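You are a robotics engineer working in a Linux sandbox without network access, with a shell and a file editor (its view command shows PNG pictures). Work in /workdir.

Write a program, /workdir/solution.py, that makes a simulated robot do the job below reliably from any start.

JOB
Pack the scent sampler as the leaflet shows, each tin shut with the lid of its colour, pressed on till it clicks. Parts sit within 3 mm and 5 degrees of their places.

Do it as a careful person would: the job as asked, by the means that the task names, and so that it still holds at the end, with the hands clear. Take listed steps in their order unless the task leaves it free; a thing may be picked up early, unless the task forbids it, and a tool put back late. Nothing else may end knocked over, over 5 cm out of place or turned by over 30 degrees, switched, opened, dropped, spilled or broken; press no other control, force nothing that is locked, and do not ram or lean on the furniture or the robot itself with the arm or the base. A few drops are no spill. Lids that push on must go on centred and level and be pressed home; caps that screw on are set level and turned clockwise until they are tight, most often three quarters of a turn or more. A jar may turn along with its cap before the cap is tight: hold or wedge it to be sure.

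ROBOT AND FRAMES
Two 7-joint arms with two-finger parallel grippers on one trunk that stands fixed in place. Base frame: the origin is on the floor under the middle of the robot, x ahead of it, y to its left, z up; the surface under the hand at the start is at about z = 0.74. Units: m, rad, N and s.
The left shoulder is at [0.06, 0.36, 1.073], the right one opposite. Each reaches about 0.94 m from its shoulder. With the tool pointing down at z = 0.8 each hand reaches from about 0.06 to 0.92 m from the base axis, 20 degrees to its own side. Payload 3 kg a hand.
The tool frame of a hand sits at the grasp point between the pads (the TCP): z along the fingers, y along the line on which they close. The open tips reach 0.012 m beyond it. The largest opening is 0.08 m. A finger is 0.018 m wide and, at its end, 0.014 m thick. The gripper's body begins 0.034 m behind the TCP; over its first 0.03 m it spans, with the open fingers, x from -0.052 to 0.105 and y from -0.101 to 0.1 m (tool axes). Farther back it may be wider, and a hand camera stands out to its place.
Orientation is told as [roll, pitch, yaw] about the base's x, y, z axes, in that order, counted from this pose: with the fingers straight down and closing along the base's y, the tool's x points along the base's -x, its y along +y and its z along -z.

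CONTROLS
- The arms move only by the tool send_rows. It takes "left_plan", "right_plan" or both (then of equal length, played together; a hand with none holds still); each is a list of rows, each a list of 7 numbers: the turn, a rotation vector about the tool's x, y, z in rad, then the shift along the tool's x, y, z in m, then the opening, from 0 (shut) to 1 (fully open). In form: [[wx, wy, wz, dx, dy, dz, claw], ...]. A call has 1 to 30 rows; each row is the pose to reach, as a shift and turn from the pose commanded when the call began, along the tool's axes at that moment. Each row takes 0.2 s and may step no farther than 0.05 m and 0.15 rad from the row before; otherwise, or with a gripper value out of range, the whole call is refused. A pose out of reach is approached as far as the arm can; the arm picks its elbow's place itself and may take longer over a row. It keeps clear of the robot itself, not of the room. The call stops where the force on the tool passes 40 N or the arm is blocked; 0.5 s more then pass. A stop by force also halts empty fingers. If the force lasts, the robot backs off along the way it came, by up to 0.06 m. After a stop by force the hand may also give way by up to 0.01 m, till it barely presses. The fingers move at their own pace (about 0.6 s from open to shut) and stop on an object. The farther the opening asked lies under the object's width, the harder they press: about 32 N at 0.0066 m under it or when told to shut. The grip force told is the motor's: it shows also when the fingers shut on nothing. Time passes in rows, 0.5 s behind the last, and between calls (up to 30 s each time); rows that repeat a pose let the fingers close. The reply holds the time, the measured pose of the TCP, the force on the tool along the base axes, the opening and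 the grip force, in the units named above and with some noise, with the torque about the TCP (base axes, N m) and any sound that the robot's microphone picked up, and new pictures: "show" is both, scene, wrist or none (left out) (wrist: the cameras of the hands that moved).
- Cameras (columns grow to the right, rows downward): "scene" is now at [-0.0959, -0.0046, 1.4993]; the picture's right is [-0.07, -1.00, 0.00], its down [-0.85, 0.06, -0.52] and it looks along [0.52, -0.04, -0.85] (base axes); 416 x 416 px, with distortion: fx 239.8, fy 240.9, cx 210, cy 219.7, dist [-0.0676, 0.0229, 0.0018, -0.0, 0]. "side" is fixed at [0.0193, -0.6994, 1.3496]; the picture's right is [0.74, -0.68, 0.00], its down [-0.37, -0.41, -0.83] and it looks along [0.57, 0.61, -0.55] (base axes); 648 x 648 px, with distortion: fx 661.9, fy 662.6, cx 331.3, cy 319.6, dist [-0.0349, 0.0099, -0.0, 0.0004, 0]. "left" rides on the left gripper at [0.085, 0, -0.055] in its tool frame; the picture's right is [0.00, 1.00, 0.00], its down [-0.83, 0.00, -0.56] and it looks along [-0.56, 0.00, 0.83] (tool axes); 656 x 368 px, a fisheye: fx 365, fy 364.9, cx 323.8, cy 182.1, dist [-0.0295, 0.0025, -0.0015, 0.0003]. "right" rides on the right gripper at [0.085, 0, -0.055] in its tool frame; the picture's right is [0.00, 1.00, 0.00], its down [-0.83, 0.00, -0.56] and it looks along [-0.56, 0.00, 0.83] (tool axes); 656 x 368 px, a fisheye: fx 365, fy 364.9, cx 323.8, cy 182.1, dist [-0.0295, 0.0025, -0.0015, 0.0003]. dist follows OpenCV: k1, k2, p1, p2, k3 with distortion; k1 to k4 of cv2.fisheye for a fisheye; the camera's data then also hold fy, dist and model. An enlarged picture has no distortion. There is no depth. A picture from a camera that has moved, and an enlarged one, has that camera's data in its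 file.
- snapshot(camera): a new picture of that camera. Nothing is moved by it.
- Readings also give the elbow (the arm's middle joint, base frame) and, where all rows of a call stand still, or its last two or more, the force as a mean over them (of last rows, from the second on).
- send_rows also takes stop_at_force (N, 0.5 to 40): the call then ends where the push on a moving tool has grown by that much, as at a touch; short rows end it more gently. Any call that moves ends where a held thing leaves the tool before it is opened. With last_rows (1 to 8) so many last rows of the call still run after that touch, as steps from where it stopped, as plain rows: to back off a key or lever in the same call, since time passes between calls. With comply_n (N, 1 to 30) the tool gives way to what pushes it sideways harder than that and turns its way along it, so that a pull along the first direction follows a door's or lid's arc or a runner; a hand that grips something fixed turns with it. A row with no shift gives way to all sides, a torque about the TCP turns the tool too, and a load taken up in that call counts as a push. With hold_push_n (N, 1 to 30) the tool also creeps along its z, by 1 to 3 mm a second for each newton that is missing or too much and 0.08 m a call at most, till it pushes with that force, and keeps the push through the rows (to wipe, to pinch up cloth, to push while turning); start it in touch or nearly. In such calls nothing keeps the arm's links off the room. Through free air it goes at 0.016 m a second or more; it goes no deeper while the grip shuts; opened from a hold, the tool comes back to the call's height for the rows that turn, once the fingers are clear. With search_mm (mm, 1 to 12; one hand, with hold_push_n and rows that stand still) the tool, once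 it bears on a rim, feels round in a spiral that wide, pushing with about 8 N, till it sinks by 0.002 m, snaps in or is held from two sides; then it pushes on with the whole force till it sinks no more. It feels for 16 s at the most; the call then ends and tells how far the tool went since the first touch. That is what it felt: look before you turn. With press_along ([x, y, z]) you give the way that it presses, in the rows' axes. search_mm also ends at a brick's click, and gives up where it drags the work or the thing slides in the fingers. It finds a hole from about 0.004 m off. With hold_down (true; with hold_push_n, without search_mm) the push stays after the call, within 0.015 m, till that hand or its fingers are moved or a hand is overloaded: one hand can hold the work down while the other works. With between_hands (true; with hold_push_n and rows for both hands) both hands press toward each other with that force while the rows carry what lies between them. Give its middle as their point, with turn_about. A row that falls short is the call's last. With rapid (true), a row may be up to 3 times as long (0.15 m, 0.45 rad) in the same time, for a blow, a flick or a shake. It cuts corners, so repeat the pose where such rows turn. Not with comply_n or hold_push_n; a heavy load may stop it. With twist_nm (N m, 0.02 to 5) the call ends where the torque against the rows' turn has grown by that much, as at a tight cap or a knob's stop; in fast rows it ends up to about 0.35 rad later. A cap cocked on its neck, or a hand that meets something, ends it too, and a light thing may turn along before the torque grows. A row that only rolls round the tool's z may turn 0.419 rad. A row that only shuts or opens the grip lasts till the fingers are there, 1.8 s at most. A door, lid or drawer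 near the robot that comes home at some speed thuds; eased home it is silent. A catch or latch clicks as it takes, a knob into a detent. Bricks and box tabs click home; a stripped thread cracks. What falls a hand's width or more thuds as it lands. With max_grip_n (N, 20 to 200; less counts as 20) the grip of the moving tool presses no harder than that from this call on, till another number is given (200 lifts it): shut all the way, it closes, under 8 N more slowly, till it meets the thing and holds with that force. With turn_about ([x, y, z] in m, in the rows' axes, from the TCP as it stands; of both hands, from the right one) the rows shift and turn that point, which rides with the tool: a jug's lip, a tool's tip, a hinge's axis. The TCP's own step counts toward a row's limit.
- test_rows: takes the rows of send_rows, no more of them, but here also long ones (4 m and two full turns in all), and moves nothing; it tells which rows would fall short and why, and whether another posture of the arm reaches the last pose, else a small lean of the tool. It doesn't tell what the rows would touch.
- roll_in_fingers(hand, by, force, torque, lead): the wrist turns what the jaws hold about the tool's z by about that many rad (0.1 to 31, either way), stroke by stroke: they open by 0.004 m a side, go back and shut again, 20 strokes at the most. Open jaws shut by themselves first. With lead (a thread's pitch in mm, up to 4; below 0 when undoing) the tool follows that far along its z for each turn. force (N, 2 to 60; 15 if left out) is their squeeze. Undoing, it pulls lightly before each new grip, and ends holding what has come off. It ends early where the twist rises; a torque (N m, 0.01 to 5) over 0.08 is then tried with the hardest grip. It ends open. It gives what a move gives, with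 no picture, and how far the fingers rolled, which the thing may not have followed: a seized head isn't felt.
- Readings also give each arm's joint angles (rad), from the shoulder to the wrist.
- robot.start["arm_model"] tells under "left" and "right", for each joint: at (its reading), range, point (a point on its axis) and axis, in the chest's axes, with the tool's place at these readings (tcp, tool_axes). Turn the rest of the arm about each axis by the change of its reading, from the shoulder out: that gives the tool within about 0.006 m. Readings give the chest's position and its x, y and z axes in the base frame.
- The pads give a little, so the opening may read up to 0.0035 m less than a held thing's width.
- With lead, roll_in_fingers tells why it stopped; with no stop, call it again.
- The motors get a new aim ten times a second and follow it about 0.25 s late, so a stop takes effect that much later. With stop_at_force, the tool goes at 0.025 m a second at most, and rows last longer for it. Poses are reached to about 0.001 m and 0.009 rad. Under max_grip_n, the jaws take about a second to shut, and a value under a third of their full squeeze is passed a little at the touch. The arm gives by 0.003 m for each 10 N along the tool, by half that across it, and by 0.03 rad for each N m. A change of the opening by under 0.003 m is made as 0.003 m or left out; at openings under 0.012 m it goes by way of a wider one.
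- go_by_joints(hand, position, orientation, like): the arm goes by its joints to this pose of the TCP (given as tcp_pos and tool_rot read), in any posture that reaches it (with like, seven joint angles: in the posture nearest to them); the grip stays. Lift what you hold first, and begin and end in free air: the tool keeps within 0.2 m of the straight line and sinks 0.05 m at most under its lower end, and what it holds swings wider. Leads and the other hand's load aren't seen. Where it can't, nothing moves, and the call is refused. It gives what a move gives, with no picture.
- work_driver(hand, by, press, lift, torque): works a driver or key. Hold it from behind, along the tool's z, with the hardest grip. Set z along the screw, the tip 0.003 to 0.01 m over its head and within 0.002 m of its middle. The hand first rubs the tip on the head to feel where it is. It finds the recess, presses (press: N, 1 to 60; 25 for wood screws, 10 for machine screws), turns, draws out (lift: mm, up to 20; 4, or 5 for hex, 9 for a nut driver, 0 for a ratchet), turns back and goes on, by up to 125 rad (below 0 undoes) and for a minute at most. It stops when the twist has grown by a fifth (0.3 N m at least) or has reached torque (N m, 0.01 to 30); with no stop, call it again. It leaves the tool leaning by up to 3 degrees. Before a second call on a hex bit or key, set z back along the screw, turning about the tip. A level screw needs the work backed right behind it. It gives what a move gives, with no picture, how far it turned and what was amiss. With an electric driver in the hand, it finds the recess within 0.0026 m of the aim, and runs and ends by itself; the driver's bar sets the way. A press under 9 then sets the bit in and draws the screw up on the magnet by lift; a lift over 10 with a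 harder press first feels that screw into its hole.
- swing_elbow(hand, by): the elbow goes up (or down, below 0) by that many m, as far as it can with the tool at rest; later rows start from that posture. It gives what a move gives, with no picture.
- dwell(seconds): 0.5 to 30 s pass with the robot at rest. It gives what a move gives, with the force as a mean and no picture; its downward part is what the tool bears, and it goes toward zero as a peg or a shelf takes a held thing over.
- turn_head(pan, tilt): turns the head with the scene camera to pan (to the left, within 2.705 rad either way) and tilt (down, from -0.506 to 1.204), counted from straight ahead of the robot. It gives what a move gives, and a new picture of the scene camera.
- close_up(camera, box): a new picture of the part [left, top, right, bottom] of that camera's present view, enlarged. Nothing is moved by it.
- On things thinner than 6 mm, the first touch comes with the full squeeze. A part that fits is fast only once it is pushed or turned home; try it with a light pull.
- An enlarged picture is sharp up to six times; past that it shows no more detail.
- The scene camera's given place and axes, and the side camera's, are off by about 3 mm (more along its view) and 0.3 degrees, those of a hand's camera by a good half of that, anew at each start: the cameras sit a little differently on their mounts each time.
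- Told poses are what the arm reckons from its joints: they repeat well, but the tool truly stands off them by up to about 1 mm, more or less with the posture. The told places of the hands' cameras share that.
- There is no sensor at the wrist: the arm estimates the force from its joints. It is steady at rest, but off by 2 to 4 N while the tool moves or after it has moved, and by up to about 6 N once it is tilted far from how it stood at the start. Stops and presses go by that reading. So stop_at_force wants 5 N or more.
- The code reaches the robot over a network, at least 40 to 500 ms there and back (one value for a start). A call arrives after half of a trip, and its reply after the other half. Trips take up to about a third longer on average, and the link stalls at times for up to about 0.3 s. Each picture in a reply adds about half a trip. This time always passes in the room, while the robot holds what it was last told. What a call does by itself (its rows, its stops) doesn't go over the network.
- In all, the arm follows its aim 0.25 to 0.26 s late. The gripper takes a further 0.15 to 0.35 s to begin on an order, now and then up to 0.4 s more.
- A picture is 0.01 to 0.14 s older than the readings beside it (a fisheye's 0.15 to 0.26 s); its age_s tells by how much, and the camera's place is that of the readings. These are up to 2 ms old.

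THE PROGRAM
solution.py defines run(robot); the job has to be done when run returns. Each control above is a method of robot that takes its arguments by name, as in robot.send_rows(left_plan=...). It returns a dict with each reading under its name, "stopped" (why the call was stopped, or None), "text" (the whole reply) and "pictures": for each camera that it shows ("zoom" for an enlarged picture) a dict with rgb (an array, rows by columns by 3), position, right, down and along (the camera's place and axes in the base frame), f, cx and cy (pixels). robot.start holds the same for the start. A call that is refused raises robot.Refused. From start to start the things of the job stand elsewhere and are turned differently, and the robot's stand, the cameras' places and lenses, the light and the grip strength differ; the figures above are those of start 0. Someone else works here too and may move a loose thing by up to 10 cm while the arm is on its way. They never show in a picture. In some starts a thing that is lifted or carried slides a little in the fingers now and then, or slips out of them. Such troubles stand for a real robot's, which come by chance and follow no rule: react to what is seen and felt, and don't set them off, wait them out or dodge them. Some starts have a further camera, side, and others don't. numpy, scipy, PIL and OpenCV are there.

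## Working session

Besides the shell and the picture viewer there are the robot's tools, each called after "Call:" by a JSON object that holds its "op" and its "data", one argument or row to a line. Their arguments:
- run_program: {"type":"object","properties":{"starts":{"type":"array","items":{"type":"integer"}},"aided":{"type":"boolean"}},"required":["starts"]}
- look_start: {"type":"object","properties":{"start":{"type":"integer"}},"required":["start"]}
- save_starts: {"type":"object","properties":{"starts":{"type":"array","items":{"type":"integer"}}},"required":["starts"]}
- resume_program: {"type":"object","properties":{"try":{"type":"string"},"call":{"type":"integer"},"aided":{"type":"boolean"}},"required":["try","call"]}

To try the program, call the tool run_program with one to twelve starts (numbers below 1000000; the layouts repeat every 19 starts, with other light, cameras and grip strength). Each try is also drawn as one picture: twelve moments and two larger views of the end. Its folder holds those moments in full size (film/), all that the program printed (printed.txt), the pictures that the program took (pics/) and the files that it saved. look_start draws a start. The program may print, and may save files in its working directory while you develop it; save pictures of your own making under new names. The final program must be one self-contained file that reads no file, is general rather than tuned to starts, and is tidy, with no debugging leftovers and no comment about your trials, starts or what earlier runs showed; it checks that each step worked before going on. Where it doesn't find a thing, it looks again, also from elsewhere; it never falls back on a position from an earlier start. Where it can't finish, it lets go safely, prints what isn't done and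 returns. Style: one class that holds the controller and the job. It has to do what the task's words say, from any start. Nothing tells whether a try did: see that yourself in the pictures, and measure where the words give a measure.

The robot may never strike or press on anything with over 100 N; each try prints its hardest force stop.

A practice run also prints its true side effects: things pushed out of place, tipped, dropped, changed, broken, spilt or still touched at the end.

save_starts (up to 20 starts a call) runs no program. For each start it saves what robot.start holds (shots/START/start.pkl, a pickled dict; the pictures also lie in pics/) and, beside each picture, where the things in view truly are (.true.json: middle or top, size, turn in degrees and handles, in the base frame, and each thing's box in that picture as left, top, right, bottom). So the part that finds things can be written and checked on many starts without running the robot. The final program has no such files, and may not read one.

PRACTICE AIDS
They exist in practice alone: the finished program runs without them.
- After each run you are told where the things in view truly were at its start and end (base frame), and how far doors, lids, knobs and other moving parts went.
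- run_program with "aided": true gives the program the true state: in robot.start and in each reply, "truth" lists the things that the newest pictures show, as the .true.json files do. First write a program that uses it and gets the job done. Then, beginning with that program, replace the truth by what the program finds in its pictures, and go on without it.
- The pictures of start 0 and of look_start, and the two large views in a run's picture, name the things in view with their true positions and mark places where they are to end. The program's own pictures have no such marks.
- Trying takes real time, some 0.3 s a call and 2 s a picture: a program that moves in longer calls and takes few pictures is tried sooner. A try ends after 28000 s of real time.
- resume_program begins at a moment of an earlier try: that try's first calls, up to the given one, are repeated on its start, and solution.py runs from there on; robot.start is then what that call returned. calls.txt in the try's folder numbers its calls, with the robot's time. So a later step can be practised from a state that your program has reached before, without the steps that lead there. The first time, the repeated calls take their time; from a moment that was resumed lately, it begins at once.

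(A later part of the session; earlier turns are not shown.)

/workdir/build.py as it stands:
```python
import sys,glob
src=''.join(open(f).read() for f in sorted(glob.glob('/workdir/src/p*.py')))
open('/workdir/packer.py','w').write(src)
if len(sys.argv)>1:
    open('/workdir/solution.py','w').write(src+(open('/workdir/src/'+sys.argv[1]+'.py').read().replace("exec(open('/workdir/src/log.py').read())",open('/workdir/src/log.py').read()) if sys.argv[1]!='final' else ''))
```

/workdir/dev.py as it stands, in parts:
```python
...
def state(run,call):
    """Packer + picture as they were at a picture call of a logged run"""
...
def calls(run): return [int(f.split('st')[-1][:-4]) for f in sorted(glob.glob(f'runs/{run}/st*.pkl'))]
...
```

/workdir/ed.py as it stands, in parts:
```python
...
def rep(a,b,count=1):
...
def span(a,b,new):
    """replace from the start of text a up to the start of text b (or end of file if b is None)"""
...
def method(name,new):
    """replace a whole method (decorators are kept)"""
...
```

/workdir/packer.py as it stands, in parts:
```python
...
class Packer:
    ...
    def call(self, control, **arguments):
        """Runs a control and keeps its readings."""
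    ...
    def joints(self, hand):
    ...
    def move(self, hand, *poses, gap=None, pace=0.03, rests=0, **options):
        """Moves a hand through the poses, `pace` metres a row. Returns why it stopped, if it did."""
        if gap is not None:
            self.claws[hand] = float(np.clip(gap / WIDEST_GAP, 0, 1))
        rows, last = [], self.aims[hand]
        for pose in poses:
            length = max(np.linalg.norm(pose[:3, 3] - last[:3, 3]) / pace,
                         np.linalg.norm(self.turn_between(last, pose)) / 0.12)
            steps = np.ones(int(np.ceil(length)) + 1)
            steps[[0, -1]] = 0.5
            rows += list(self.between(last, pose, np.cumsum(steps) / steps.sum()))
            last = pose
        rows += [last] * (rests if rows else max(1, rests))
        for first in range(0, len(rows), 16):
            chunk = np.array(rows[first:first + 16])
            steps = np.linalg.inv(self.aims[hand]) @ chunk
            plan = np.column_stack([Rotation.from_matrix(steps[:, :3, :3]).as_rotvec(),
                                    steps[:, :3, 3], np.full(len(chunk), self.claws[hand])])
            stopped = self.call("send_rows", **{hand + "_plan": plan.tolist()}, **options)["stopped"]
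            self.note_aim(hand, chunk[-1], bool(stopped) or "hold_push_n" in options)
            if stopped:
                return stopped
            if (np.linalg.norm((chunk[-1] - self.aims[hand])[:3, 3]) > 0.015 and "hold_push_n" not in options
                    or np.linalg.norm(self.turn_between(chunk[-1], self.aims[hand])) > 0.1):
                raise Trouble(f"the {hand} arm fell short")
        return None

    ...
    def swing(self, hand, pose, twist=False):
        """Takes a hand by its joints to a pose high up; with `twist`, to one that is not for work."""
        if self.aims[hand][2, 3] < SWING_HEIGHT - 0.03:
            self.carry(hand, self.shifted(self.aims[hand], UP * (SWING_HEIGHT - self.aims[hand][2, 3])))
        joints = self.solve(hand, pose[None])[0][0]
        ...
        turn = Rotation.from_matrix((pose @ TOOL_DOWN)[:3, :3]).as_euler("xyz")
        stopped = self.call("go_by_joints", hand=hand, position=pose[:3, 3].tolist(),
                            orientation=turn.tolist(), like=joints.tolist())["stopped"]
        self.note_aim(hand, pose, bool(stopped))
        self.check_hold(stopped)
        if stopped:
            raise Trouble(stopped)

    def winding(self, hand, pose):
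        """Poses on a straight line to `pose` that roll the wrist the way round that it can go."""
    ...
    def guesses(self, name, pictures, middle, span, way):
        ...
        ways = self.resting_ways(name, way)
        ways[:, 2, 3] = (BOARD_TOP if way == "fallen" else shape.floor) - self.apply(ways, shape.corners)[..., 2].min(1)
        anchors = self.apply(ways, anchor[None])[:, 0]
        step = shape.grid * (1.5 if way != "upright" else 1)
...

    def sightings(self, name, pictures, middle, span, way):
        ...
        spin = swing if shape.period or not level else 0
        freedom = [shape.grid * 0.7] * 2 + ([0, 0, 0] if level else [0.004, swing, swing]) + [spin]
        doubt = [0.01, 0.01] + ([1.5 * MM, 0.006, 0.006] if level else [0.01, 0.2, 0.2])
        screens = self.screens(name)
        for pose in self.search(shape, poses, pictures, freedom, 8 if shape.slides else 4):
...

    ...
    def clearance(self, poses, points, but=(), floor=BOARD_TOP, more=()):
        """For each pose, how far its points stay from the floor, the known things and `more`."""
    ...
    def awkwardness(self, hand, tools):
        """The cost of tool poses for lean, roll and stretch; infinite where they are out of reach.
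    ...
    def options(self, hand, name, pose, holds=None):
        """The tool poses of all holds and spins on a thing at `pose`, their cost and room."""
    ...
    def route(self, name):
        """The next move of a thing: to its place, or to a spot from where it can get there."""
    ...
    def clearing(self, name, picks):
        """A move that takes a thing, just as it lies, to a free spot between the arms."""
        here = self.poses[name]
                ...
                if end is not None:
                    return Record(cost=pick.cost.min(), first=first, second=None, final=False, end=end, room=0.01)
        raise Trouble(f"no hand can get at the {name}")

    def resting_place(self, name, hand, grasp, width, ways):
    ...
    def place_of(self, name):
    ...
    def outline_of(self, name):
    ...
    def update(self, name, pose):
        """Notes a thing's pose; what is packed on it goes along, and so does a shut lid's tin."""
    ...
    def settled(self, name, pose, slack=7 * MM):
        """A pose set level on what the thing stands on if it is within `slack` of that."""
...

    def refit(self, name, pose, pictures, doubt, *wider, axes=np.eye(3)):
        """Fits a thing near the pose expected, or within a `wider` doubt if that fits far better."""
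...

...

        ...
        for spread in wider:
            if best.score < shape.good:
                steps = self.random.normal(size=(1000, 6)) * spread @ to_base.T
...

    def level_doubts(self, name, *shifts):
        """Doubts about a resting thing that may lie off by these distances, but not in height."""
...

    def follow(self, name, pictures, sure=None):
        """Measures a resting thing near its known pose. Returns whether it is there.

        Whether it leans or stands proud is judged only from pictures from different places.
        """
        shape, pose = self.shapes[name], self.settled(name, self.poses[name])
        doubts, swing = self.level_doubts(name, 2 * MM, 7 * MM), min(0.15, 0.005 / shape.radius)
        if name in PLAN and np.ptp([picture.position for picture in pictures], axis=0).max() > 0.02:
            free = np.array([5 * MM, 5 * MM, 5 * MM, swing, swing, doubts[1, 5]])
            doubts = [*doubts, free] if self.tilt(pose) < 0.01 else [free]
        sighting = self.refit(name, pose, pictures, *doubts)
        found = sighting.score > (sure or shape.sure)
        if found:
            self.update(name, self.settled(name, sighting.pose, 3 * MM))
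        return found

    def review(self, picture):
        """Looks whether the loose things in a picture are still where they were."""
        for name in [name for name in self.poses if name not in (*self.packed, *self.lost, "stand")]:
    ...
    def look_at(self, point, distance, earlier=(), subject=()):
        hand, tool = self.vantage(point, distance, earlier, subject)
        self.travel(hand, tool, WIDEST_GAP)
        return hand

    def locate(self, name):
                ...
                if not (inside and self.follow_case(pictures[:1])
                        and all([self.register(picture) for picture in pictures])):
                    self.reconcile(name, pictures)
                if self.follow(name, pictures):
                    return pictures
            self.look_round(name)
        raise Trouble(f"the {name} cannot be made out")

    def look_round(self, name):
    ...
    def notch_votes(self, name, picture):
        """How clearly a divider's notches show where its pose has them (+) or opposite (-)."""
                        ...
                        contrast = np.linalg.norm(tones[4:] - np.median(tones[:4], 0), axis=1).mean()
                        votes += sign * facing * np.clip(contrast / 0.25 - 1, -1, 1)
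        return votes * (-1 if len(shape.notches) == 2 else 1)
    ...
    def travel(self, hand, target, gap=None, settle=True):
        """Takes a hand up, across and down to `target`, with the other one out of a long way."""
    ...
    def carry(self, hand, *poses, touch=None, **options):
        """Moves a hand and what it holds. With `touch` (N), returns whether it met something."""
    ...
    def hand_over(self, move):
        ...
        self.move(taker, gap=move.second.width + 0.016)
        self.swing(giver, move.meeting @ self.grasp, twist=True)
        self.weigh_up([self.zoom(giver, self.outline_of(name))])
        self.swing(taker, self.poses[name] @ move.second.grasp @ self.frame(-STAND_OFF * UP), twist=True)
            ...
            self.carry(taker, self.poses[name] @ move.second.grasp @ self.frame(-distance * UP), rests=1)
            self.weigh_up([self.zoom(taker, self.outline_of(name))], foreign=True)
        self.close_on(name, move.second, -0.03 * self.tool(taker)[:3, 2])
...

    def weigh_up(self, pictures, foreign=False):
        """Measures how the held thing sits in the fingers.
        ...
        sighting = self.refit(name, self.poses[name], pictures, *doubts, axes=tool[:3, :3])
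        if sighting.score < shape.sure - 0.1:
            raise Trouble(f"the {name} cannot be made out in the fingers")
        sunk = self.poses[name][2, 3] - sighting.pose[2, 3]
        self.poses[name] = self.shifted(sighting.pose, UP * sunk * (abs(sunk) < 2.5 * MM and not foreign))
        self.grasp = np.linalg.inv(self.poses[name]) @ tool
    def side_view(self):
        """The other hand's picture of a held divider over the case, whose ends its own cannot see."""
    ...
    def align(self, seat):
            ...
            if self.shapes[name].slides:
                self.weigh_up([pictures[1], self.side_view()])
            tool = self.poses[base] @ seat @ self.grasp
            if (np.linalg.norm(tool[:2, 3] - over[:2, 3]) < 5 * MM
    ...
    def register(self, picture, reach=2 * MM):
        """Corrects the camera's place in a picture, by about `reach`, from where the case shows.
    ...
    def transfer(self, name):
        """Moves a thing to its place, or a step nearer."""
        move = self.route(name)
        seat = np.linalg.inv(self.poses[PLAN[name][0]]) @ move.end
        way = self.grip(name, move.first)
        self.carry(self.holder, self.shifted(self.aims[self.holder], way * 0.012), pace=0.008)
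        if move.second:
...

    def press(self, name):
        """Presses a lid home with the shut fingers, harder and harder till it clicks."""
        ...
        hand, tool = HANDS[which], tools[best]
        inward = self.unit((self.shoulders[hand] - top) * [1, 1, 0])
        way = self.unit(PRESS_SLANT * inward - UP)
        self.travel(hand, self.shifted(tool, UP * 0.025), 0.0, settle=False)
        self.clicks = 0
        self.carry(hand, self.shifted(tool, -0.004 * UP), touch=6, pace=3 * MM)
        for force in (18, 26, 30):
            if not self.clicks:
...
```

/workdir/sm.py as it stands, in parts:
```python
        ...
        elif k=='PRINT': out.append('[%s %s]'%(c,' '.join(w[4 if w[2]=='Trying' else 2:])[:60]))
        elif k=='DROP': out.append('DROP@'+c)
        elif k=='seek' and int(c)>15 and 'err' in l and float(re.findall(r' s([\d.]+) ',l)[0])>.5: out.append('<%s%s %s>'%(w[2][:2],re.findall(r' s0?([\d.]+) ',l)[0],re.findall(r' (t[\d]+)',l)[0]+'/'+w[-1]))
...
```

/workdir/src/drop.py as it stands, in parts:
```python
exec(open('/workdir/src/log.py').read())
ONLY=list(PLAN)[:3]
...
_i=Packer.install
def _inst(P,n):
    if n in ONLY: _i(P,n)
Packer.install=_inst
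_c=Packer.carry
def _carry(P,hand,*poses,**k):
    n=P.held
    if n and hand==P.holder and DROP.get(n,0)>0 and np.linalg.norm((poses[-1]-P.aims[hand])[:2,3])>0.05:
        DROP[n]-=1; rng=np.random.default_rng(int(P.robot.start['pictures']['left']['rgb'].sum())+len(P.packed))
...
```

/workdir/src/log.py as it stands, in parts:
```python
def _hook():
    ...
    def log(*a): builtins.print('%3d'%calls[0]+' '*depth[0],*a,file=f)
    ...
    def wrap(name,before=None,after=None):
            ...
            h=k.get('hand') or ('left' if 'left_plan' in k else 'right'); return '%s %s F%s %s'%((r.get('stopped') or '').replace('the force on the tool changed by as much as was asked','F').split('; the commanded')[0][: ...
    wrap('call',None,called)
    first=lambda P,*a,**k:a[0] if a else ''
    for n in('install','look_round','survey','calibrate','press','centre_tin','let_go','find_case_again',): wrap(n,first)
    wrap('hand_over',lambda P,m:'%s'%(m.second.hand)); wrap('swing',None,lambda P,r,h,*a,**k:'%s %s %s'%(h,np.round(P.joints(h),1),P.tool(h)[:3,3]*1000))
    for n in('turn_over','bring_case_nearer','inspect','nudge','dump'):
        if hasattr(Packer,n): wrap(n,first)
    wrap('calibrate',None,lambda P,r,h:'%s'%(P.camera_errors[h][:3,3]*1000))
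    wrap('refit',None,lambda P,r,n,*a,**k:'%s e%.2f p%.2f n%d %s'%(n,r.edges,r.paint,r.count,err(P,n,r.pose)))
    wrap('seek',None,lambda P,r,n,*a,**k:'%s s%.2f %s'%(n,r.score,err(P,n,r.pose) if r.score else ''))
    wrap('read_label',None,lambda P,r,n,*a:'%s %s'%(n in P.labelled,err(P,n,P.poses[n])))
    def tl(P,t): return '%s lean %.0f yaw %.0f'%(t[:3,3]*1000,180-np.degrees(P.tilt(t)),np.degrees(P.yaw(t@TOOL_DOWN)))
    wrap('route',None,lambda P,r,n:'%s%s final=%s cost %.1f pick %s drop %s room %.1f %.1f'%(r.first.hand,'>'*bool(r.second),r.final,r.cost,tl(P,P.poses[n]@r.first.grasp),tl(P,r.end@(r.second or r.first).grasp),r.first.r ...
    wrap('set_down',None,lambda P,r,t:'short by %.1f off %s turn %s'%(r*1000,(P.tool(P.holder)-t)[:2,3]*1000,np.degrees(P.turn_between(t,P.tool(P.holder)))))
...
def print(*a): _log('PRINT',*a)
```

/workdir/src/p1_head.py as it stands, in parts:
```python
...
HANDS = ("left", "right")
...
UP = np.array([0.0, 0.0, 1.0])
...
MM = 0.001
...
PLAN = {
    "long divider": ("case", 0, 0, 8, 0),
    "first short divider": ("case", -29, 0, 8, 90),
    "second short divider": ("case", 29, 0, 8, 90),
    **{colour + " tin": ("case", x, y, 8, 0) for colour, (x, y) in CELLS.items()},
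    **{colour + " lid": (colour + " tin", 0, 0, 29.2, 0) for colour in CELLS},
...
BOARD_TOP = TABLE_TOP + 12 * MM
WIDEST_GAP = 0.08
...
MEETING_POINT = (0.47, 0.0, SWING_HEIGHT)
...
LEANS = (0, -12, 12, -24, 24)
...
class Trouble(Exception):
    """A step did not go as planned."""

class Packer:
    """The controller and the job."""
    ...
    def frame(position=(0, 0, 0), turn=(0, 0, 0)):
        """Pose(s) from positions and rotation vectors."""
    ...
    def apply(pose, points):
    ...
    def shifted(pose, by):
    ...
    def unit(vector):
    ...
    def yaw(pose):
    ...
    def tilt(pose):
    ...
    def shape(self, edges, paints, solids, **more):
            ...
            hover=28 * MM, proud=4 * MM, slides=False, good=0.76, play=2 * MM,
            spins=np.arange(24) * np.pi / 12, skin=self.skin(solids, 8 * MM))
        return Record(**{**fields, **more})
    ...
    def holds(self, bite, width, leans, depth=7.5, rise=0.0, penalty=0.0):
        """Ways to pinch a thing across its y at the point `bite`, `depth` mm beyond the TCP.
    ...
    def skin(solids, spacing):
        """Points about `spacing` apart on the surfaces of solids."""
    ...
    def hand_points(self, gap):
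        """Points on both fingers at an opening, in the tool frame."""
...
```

```bash
cd /workdir && cat > e11.py <<'E'
from ed import *
rep('''class Packer:''','''class Shortfall(Trouble):
    """An arm did not get as far as it was sent."""


class Packer:''')
rep("""raise Trouble(f"the {hand} arm fell short")""","""raise Shortfall(f"the {hand} arm fell short")""")
rep("""        self.travel(hand, tool, WIDEST_GAP)
        return hand
""","""        with suppress(Shortfall):
            self.travel(hand, tool, WIDEST_GAP)
        return hand
""")
rep("np.clip(contrast / 0.25 - 1, -1, 1)","np.log(np.clip(contrast / 0.28, 0.5, 4))")
rep("""                if self.follow(name, pictures):
                    return pictures
""","""                if self.follow(name, pictures):
                    if self.shapes[name].slides and sum(self.notch_votes(name, p) for p in pictures) < -0.3:
                        self.poses[name] = self.poses[name] @ self.frame((0, 0, 22 * MM), (np.pi, 0, 0))
                    return pictures
""")
rep("""        self.register(picture)
        return picture
""","""        self.register(picture)
        return picture
""")
rep("""                self.weigh_up([pictures[1], self.side_view()])
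""","""                pictures.append(self.side_view())
                self.weigh_up(pictures[1:])
                if self.notch_votes(name, pictures[2]) < -0.7:
                    raise Trouble(f"the {name} is upside down")
""")
rep("""            spins=np.arange(24) * np.pi / 12, skin""","""            swings=np.minimum(0.25, 5 * MM / np.hypot(*np.ptp(corners, axis=0)[[[1, 0, 0], [2, 2, 1]]] / 2))
            * [1, 1, 1 if more.get("period") else 1e-5],
            spins=np.arange(24) * np.pi / 12, skin""")
method('follow','''    def follow(self, name, pictures, sure=None):
        """Measures a resting thing near its known pose. Returns whether it is there.

        Whether it leans or stands proud is judged only from pictures from different places.
        """
        shape, pose = self.shapes[name], self.settled(name, self.poses[name])
        doubts, free = self.level_doubts(name, 2 * MM, 7 * MM), np.r_[[5 * MM] * 3, shape.swings]
        if name not in PLAN or np.ptp([picture.position for picture in pictures], axis=0).max() < 0.02:
            sighting = self.refit(name, pose, pictures, *doubts)
        elif self.tilt(pose) < 0.01:
            sighting = self.refit(name, pose, pictures, *doubts, free, axes=pose[:3, :3])
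        else:
            sighting = self.refit(name, pose, pictures, free, free, axes=pose[:3, :3], good=0.9)
        found = sighting.score > (sure or shape.sure)
        if found:
            self.update(name, self.settled(name, sighting.pose, 3 * MM))
        return found
''')
rep("doubt, *wider, axes=np.eye(3)):","doubt, *wider, axes=np.eye(3), good=None):")
rep("if best.score < shape.good:","if best.score < (good or shape.good):")
rep("""        ways[:, 2, 3] = (BOARD_TOP if way == "fallen" else shape.floor) - self.apply(ways, shape.corners)[..., 2].min(1)
""","""        ways[:, 2, 3] = (BOARD_TOP + shape.floor) / 2 - self.apply(ways, shape.corners)[..., 2].min(1)
""")
rep("""        freedom = [shape.grid * 0.7] * 2 + ([0, 0, 0] if level else [0.004, swing, swing]) + [spin]
        doubt = [0.01, 0.01] + ([1.5 * MM, 0.006, 0.006] if level else [0.01, 0.2, 0.2])
""","""        lift = (shape.floor - BOARD_TOP) / 2
        freedom = [shape.grid * 0.7] * 2 + ([lift, 0, 0] if level else [0.004, swing, swing]) + [spin]
        doubt = [0.01, 0.01] + ([1.5 * MM + lift, 0.006, 0.006] if level else [0.01, 0.2, 0.2])
""")
span("""    def weigh_up(self, pictures, foreign=False):""","""        if sighting.score < shape.sure - 0.1:
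            raise Trouble(f"the {name} cannot be made out in""",'''    def weigh_up(self, pictures, taker=None):
        """Measures how the held thing sits in the fingers.

        The pictures of a `taker`, who is about to take it over, tell where it is for that hand.
        """
        name, tool = self.held, self.tool(self.holder)
        shape, axes = self.shapes[name], self.tool(taker or self.holder)[:3, :3]
        swing = min(0.25, 0.01 / shape.radius)
        spin = 0.008 if shape.period else 1e-6
        doubts = np.array([[1.5 * MM, 0.7 * MM, 0.3 * MM, 0.002, 0.003, spin],
                           [6 * MM, MM, 6 * MM, 0.01, swing, spin]])
        if taker:
            doubts[:, :3], doubts[:, 3:] = np.array([[2, 2, 0.7], [5, 5, 1]]) * MM, 0.01
        elif shape.slides and len(pictures) > 1:
            doubts[0] = [3 * MM, 0.7 * MM, 3 * MM, 0.002, 0.03, spin]
        elif shape.slides:
            doubts[1, 2:] = doubts[0, 2:]
        sighting = self.refit(name, self.poses[name], pictures, *doubts, axes=axes)
''')
rep("(abs(sunk) < 2.5 * MM and not foreign)","(abs(sunk) < 2.5 * MM and not taker)")
rep("self.outline_of(name))], foreign=True)","self.outline_of(name))], taker)")
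rep("""        stopped = self.call("go_by_joints", hand=hand, position=pose[:3, 3].tolist(),
                            orientation=turn.tolist(), like=joints.tolist())["stopped"]
""","""        try:
            stopped = self.call("go_by_joints", hand=hand, position=pose[:3, 3].tolist(),
                                orientation=turn.tolist(), like=joints.tolist())["stopped"]
        except self.robot.Refused:
            self.carry(hand, *self.winding(hand, pose), rests=2)
            return
""")
rep("""        self.swing(giver, move.meeting @ self.grasp, twist=True)
""","""        self.travel(giver, self.shifted(self.aims[giver], MEETING_POINT - self.aims[giver][:3, 3]), settle=False)
        self.swing(giver, move.meeting @ self.grasp, twist=True)
""")
span("""    def press(self, name):""","""        inward = self.unit((self.shoulders[hand] - top)""",'''    def fingertips(self, name, tops, shift=np.zeros(3)):
        """A hand and a tool pose that put the shut fingers on one of the `tops`, or None.

        They have room to move on by `shift` from there.
        """
        turns = self.frame(turn=(np.arange(12)[:, None] * np.pi / 6 + self.yaw(self.poses[name])) * UP)
        tools = np.concatenate([self.frame(top) @ turns @ hold.grasp for top in tops
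                                for hold in self.holds((0, 0, 0), 0, LEANS, 12, 9)])
        for share in np.linspace(0, 1, 2 + int(np.linalg.norm(shift) / 0.02)):
            moved = self.shifted(tools, shift * share)
            tools = tools[(self.clearance(moved, self.hand.body_skin) > 0.008) & (self.clearance(
                self.shifted(moved, 2 * MM * UP), self.hand_points(0)[::2], [name]) > MM)]
            if not len(tools):
                return None
        costs = np.array([np.maximum(self.awkwardness(hand, tools), self.awkwardness(hand, self.shifted(tools, shift)))
                          + (hand != self.working)
                          + 0.3 * np.arccos(np.clip(tools[:, :3, 0] @ self.aims[hand][:3, 0], -1, 1))
                          for hand in HANDS])
        which, best = np.unravel_index(np.argmin(costs), costs.shape)
        return (HANDS[which], tools[best]) if np.isfinite(costs[which, best]) else None

    def touch(self, hand, tool):
        """Sets the shut fingers down on something, at about this pose."""
        self.travel(hand, self.shifted(tool, UP * 0.025), 0.0, settle=False)
        self.clicks = 0
        self.carry(hand, self.shifted(tool, -0.004 * UP), touch=6, pace=3 * MM)

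    def drag(self, name):
        """Slides a thing that no hand can grip into the open, with the shut fingers on it."""
        shape, pose = self.shapes[name], self.poses[name]
        middles = self.place_of(name) + np.outer([0, -0.3, 0.3, -0.6, 0.6], pose[:3, 0]) * shape.radius
        cloud = self.apply(pose, self.skin(shape.solids, 3 * MM))
        tops = [(*middle[:2], cloud[np.linalg.norm((cloud - middle)[:, :2], axis=1) < 0.01, 2].max())
                for middle in middles[:5 if shape.slides else 1]]
        angles = self.yaw(pose) + np.arange(8) * np.pi / 4
        ways = np.column_stack([np.cos(angles), np.sin(angles), 0 * angles])
        for distance in (0.012, 0.025, 0.05, 0.08, 0.12):
            for shift in distance * ways[np.argsort(ways @ (pose[:3, 3] - MEETING_POINT))]:
                path = self.frame(np.outer(np.linspace(0.2, 1.1, 6), shift) + 2 * MM * UP) @ pose
                end = self.shifted(pose, shift * 0.8)
                plan = (self.clearance(path, shape.skin, [name], -np.inf).min() > 0
                        and any(np.isfinite(self.options(hand, name, end).cost).any() for hand in HANDS)
                        and self.fingertips(name, tops, shift))
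                if plan:
                    hand, tool = plan
                    self.touch(hand, tool)
                    self.move(hand, self.shifted(self.aims[hand], shift), pace=5 * MM, hold_push_n=5,
                              press_along=(-tool[2, :3]).tolist())
                    self.update(name, self.shifted(pose, shift))
                    return self.carry(hand, self.shifted(self.aims[hand], 0.05 * UP), pace=0.015)
        raise Trouble(f"no hand can get at the {name}")

    def press(self, name):
        """Presses a lid home with the shut fingers, harder and harder till it clicks."""
        top = self.apply(self.poses[name], np.array([[0, 0, self.shapes[name].height]]))[0]
        plan = self.fingertips(name, [top])
        if not plan:
            raise Trouble(f"no hand can press on the {name}")
        hand, tool = plan
''')
rep("""        self.travel(hand, self.shifted(tool, UP * 0.025), 0.0, settle=False)
        self.clicks = 0
        self.carry(hand, self.shifted(tool, -0.004 * UP), touch=6, pace=3 * MM)
        for force""","""        self.touch(hand, tool)
        for force""")
rep("""final=False, end=end, room=0.01)
        raise Trouble(f"no hand can get at the {name}")
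""","""final=False, end=end, room=0.01)
        return None
""")
rep('''to a free spot between the arms."""''','''to a free spot between the arms, or None."""''')
rep("""        move = self.route(name)
        seat =""","""        move = self.route(name)
        if not move:
            return self.drag(name)
        seat =""")
E
python e11.py && python - <<'E'
s=open('/workdir/src/log.py').read()
s=s.replace("wrap('route',None,lambda P,r,n:'%s%s","wrap('route',None,lambda P,r,n:r and '%s%s").replace("'nudge','dump'","'drag'")
s=s.replace("    wrap('call',None,called)","""    wrap('call',None,called)
    wrap('notch_votes',None,lambda P,r,*a:'%.1f'%r)
    oldmove=Packer.move
    def move(P,hand,*poses,**k):
        try: return oldmove(P,hand,*poses,**k)
        except Shortfall:
            st=np.linalg.inv(P.aims[hand])@poses[-1]
            try: tx=P.robot.test_rows(**{hand+'_plan':[[*Rotation.from_matrix(st[:3,:3]).as_rotvec(),*st[:3,3],1.0]]})['text']
            except Exception as e: tx=repr(e)
            log('SHORT',hand,P.tool(hand)[:3,3]*1000,'to',poses[-1][:3,3]*1000,np.round(P.joints(hand),1),tx[:300].replace('\\n',' ')); calls[0]+=1; raise
    Packer.move=move""")
open('/workdir/src/log.py','w').write(s)
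s=open('/workdir/sm.py').read()
s=s.replace("k=='DROP': out.append('DROP@'+c)","k in('DROP','SHORT'): out.append(k+'@'+c)")
open('/workdir/sm.py','w').write(s)
s=open('/workdir/src/drop.py').read()
s=s.replace("    if n in ONLY: _i(P,n)","    if n in ONLY: _i(P,n)\n_a=Packer.advance\ndef _adv(P,n):\n    if P.setbacks>4: raise SystemExit\n    return _a(P,n)\nPacker.advance=_adv")
open('/workdir/src/drop.py','w').write(s)
E
sed -i 's/raise SystemExit/raise KeyError(n)/' src/drop.py; python build.py drop && python -c "import solution" && cat > t27.py <<'E'
from dev import *
import sys,time
for run,c in(('021_start21',45),('021_start22',42)):
    P,pic=state(run,c); n='long divider'; t0=time.time()
    P.touch=lambda h,t:print(h,np.round(t[:3,3],3),np.round(t[:3,2],2),np.round(t[:3,0],2)); P.move=lambda *a,**k:None; P.carry=P.move
    q=P.place_of(n); print(P.route(n)); P.drag(n); print(q,P.place_of(n),time.time()-t0); print(P.route(n))
E
python t27.py | cut -c1-200
```

```text
None
right [ 0.737 -0.235  0.771] [ 0.05 -0.2  -0.98] [ 0.23 -0.95  0.21]
[ 0.71178962 -0.24327018  0.75513778] [ 0.63409046 -0.26231856  0.75513778] 2.3947701454162598
namespace(cost=np.float64(-0.353549830175958), first=namespace(hand='right', width=0.022, room=np.float64(0.004136562347412109), grasp=array([[ 1.00000000e+00, -1.74596670e-17, -1.22401708e-16,
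         6.16000000e-02],
       [-1.21838972e-16, -2.22805983e-16, -1.00000000e+00,
         9.00000000e-03],
       [ 1.31632273e-17,  1.00000000e+00, -2.22146517e-16,
         1.10000000e-02],
       [ 0.00000000e+00,  0.00000000e+00,  0.00000000e+00,
         1.00000000e+00]])), final=True, room=np.float64(0.00999998115003109), end=array([[ 3.71602176e-03,  9.99993096e-01,  8.26253216e-19,
         6.71358551e-01],
       [-9.99993096e-01,  3.71602176e-03, -1.74567172e-17,
        -9.17831173e-02],
       [-1.31632273e-17, -1.01911808e-19,  1.00000000e+00,
         7.60000000e-01],
       [ 0.00000000e+00,  0.00000000e+00,  0.00000000e+00,
         1.00000000e+00]]), second=namespace(hand='left', width=0.004, grasp=array([[-1.00000000e+00,  2.44866388e-16,  1.74596670e-17,
        -1.50000000e-02],
       [ 2.44303652e-16,  1.00000000e+00,  7.61377970e-19,
         1.92603158e-17],
       [-1.31632273e-17,  1.01911808e-19, -1.00000000e+00,
         2.20000000e-02],
       [ 0.00000000e+00,  0.00000000e+00,  0.00000000e+00,
         1.00000000e+00]])), meeting=array([[-0.61748804,  0.68355188, -0.3891855 ,  0.47428104],
       [-0.77255021, -0.62007042,  0.1366706 , -0.00150338],
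       [-0.14790097,  0.3850578 ,  0.91096421,  0.98997939],
       [ 0.        ,  0.        ,  0.        ,  1.        ]]))
NoneTraceback (most recent call last):
  File "/workdir/t27.py", line 6, in <module>
    q=P.place_of(n); print(P.route(n)); P.drag(n); print(q,P.place_of(n),time.time()-t0); print(P.route(n))
                                        ~~~~~~^^^
  File "/workdir/packer.py", line 1862, in drag
    raise Trouble(f"no hand can get at the {name}")
packer.Trouble: no hand can get at the long divider
```

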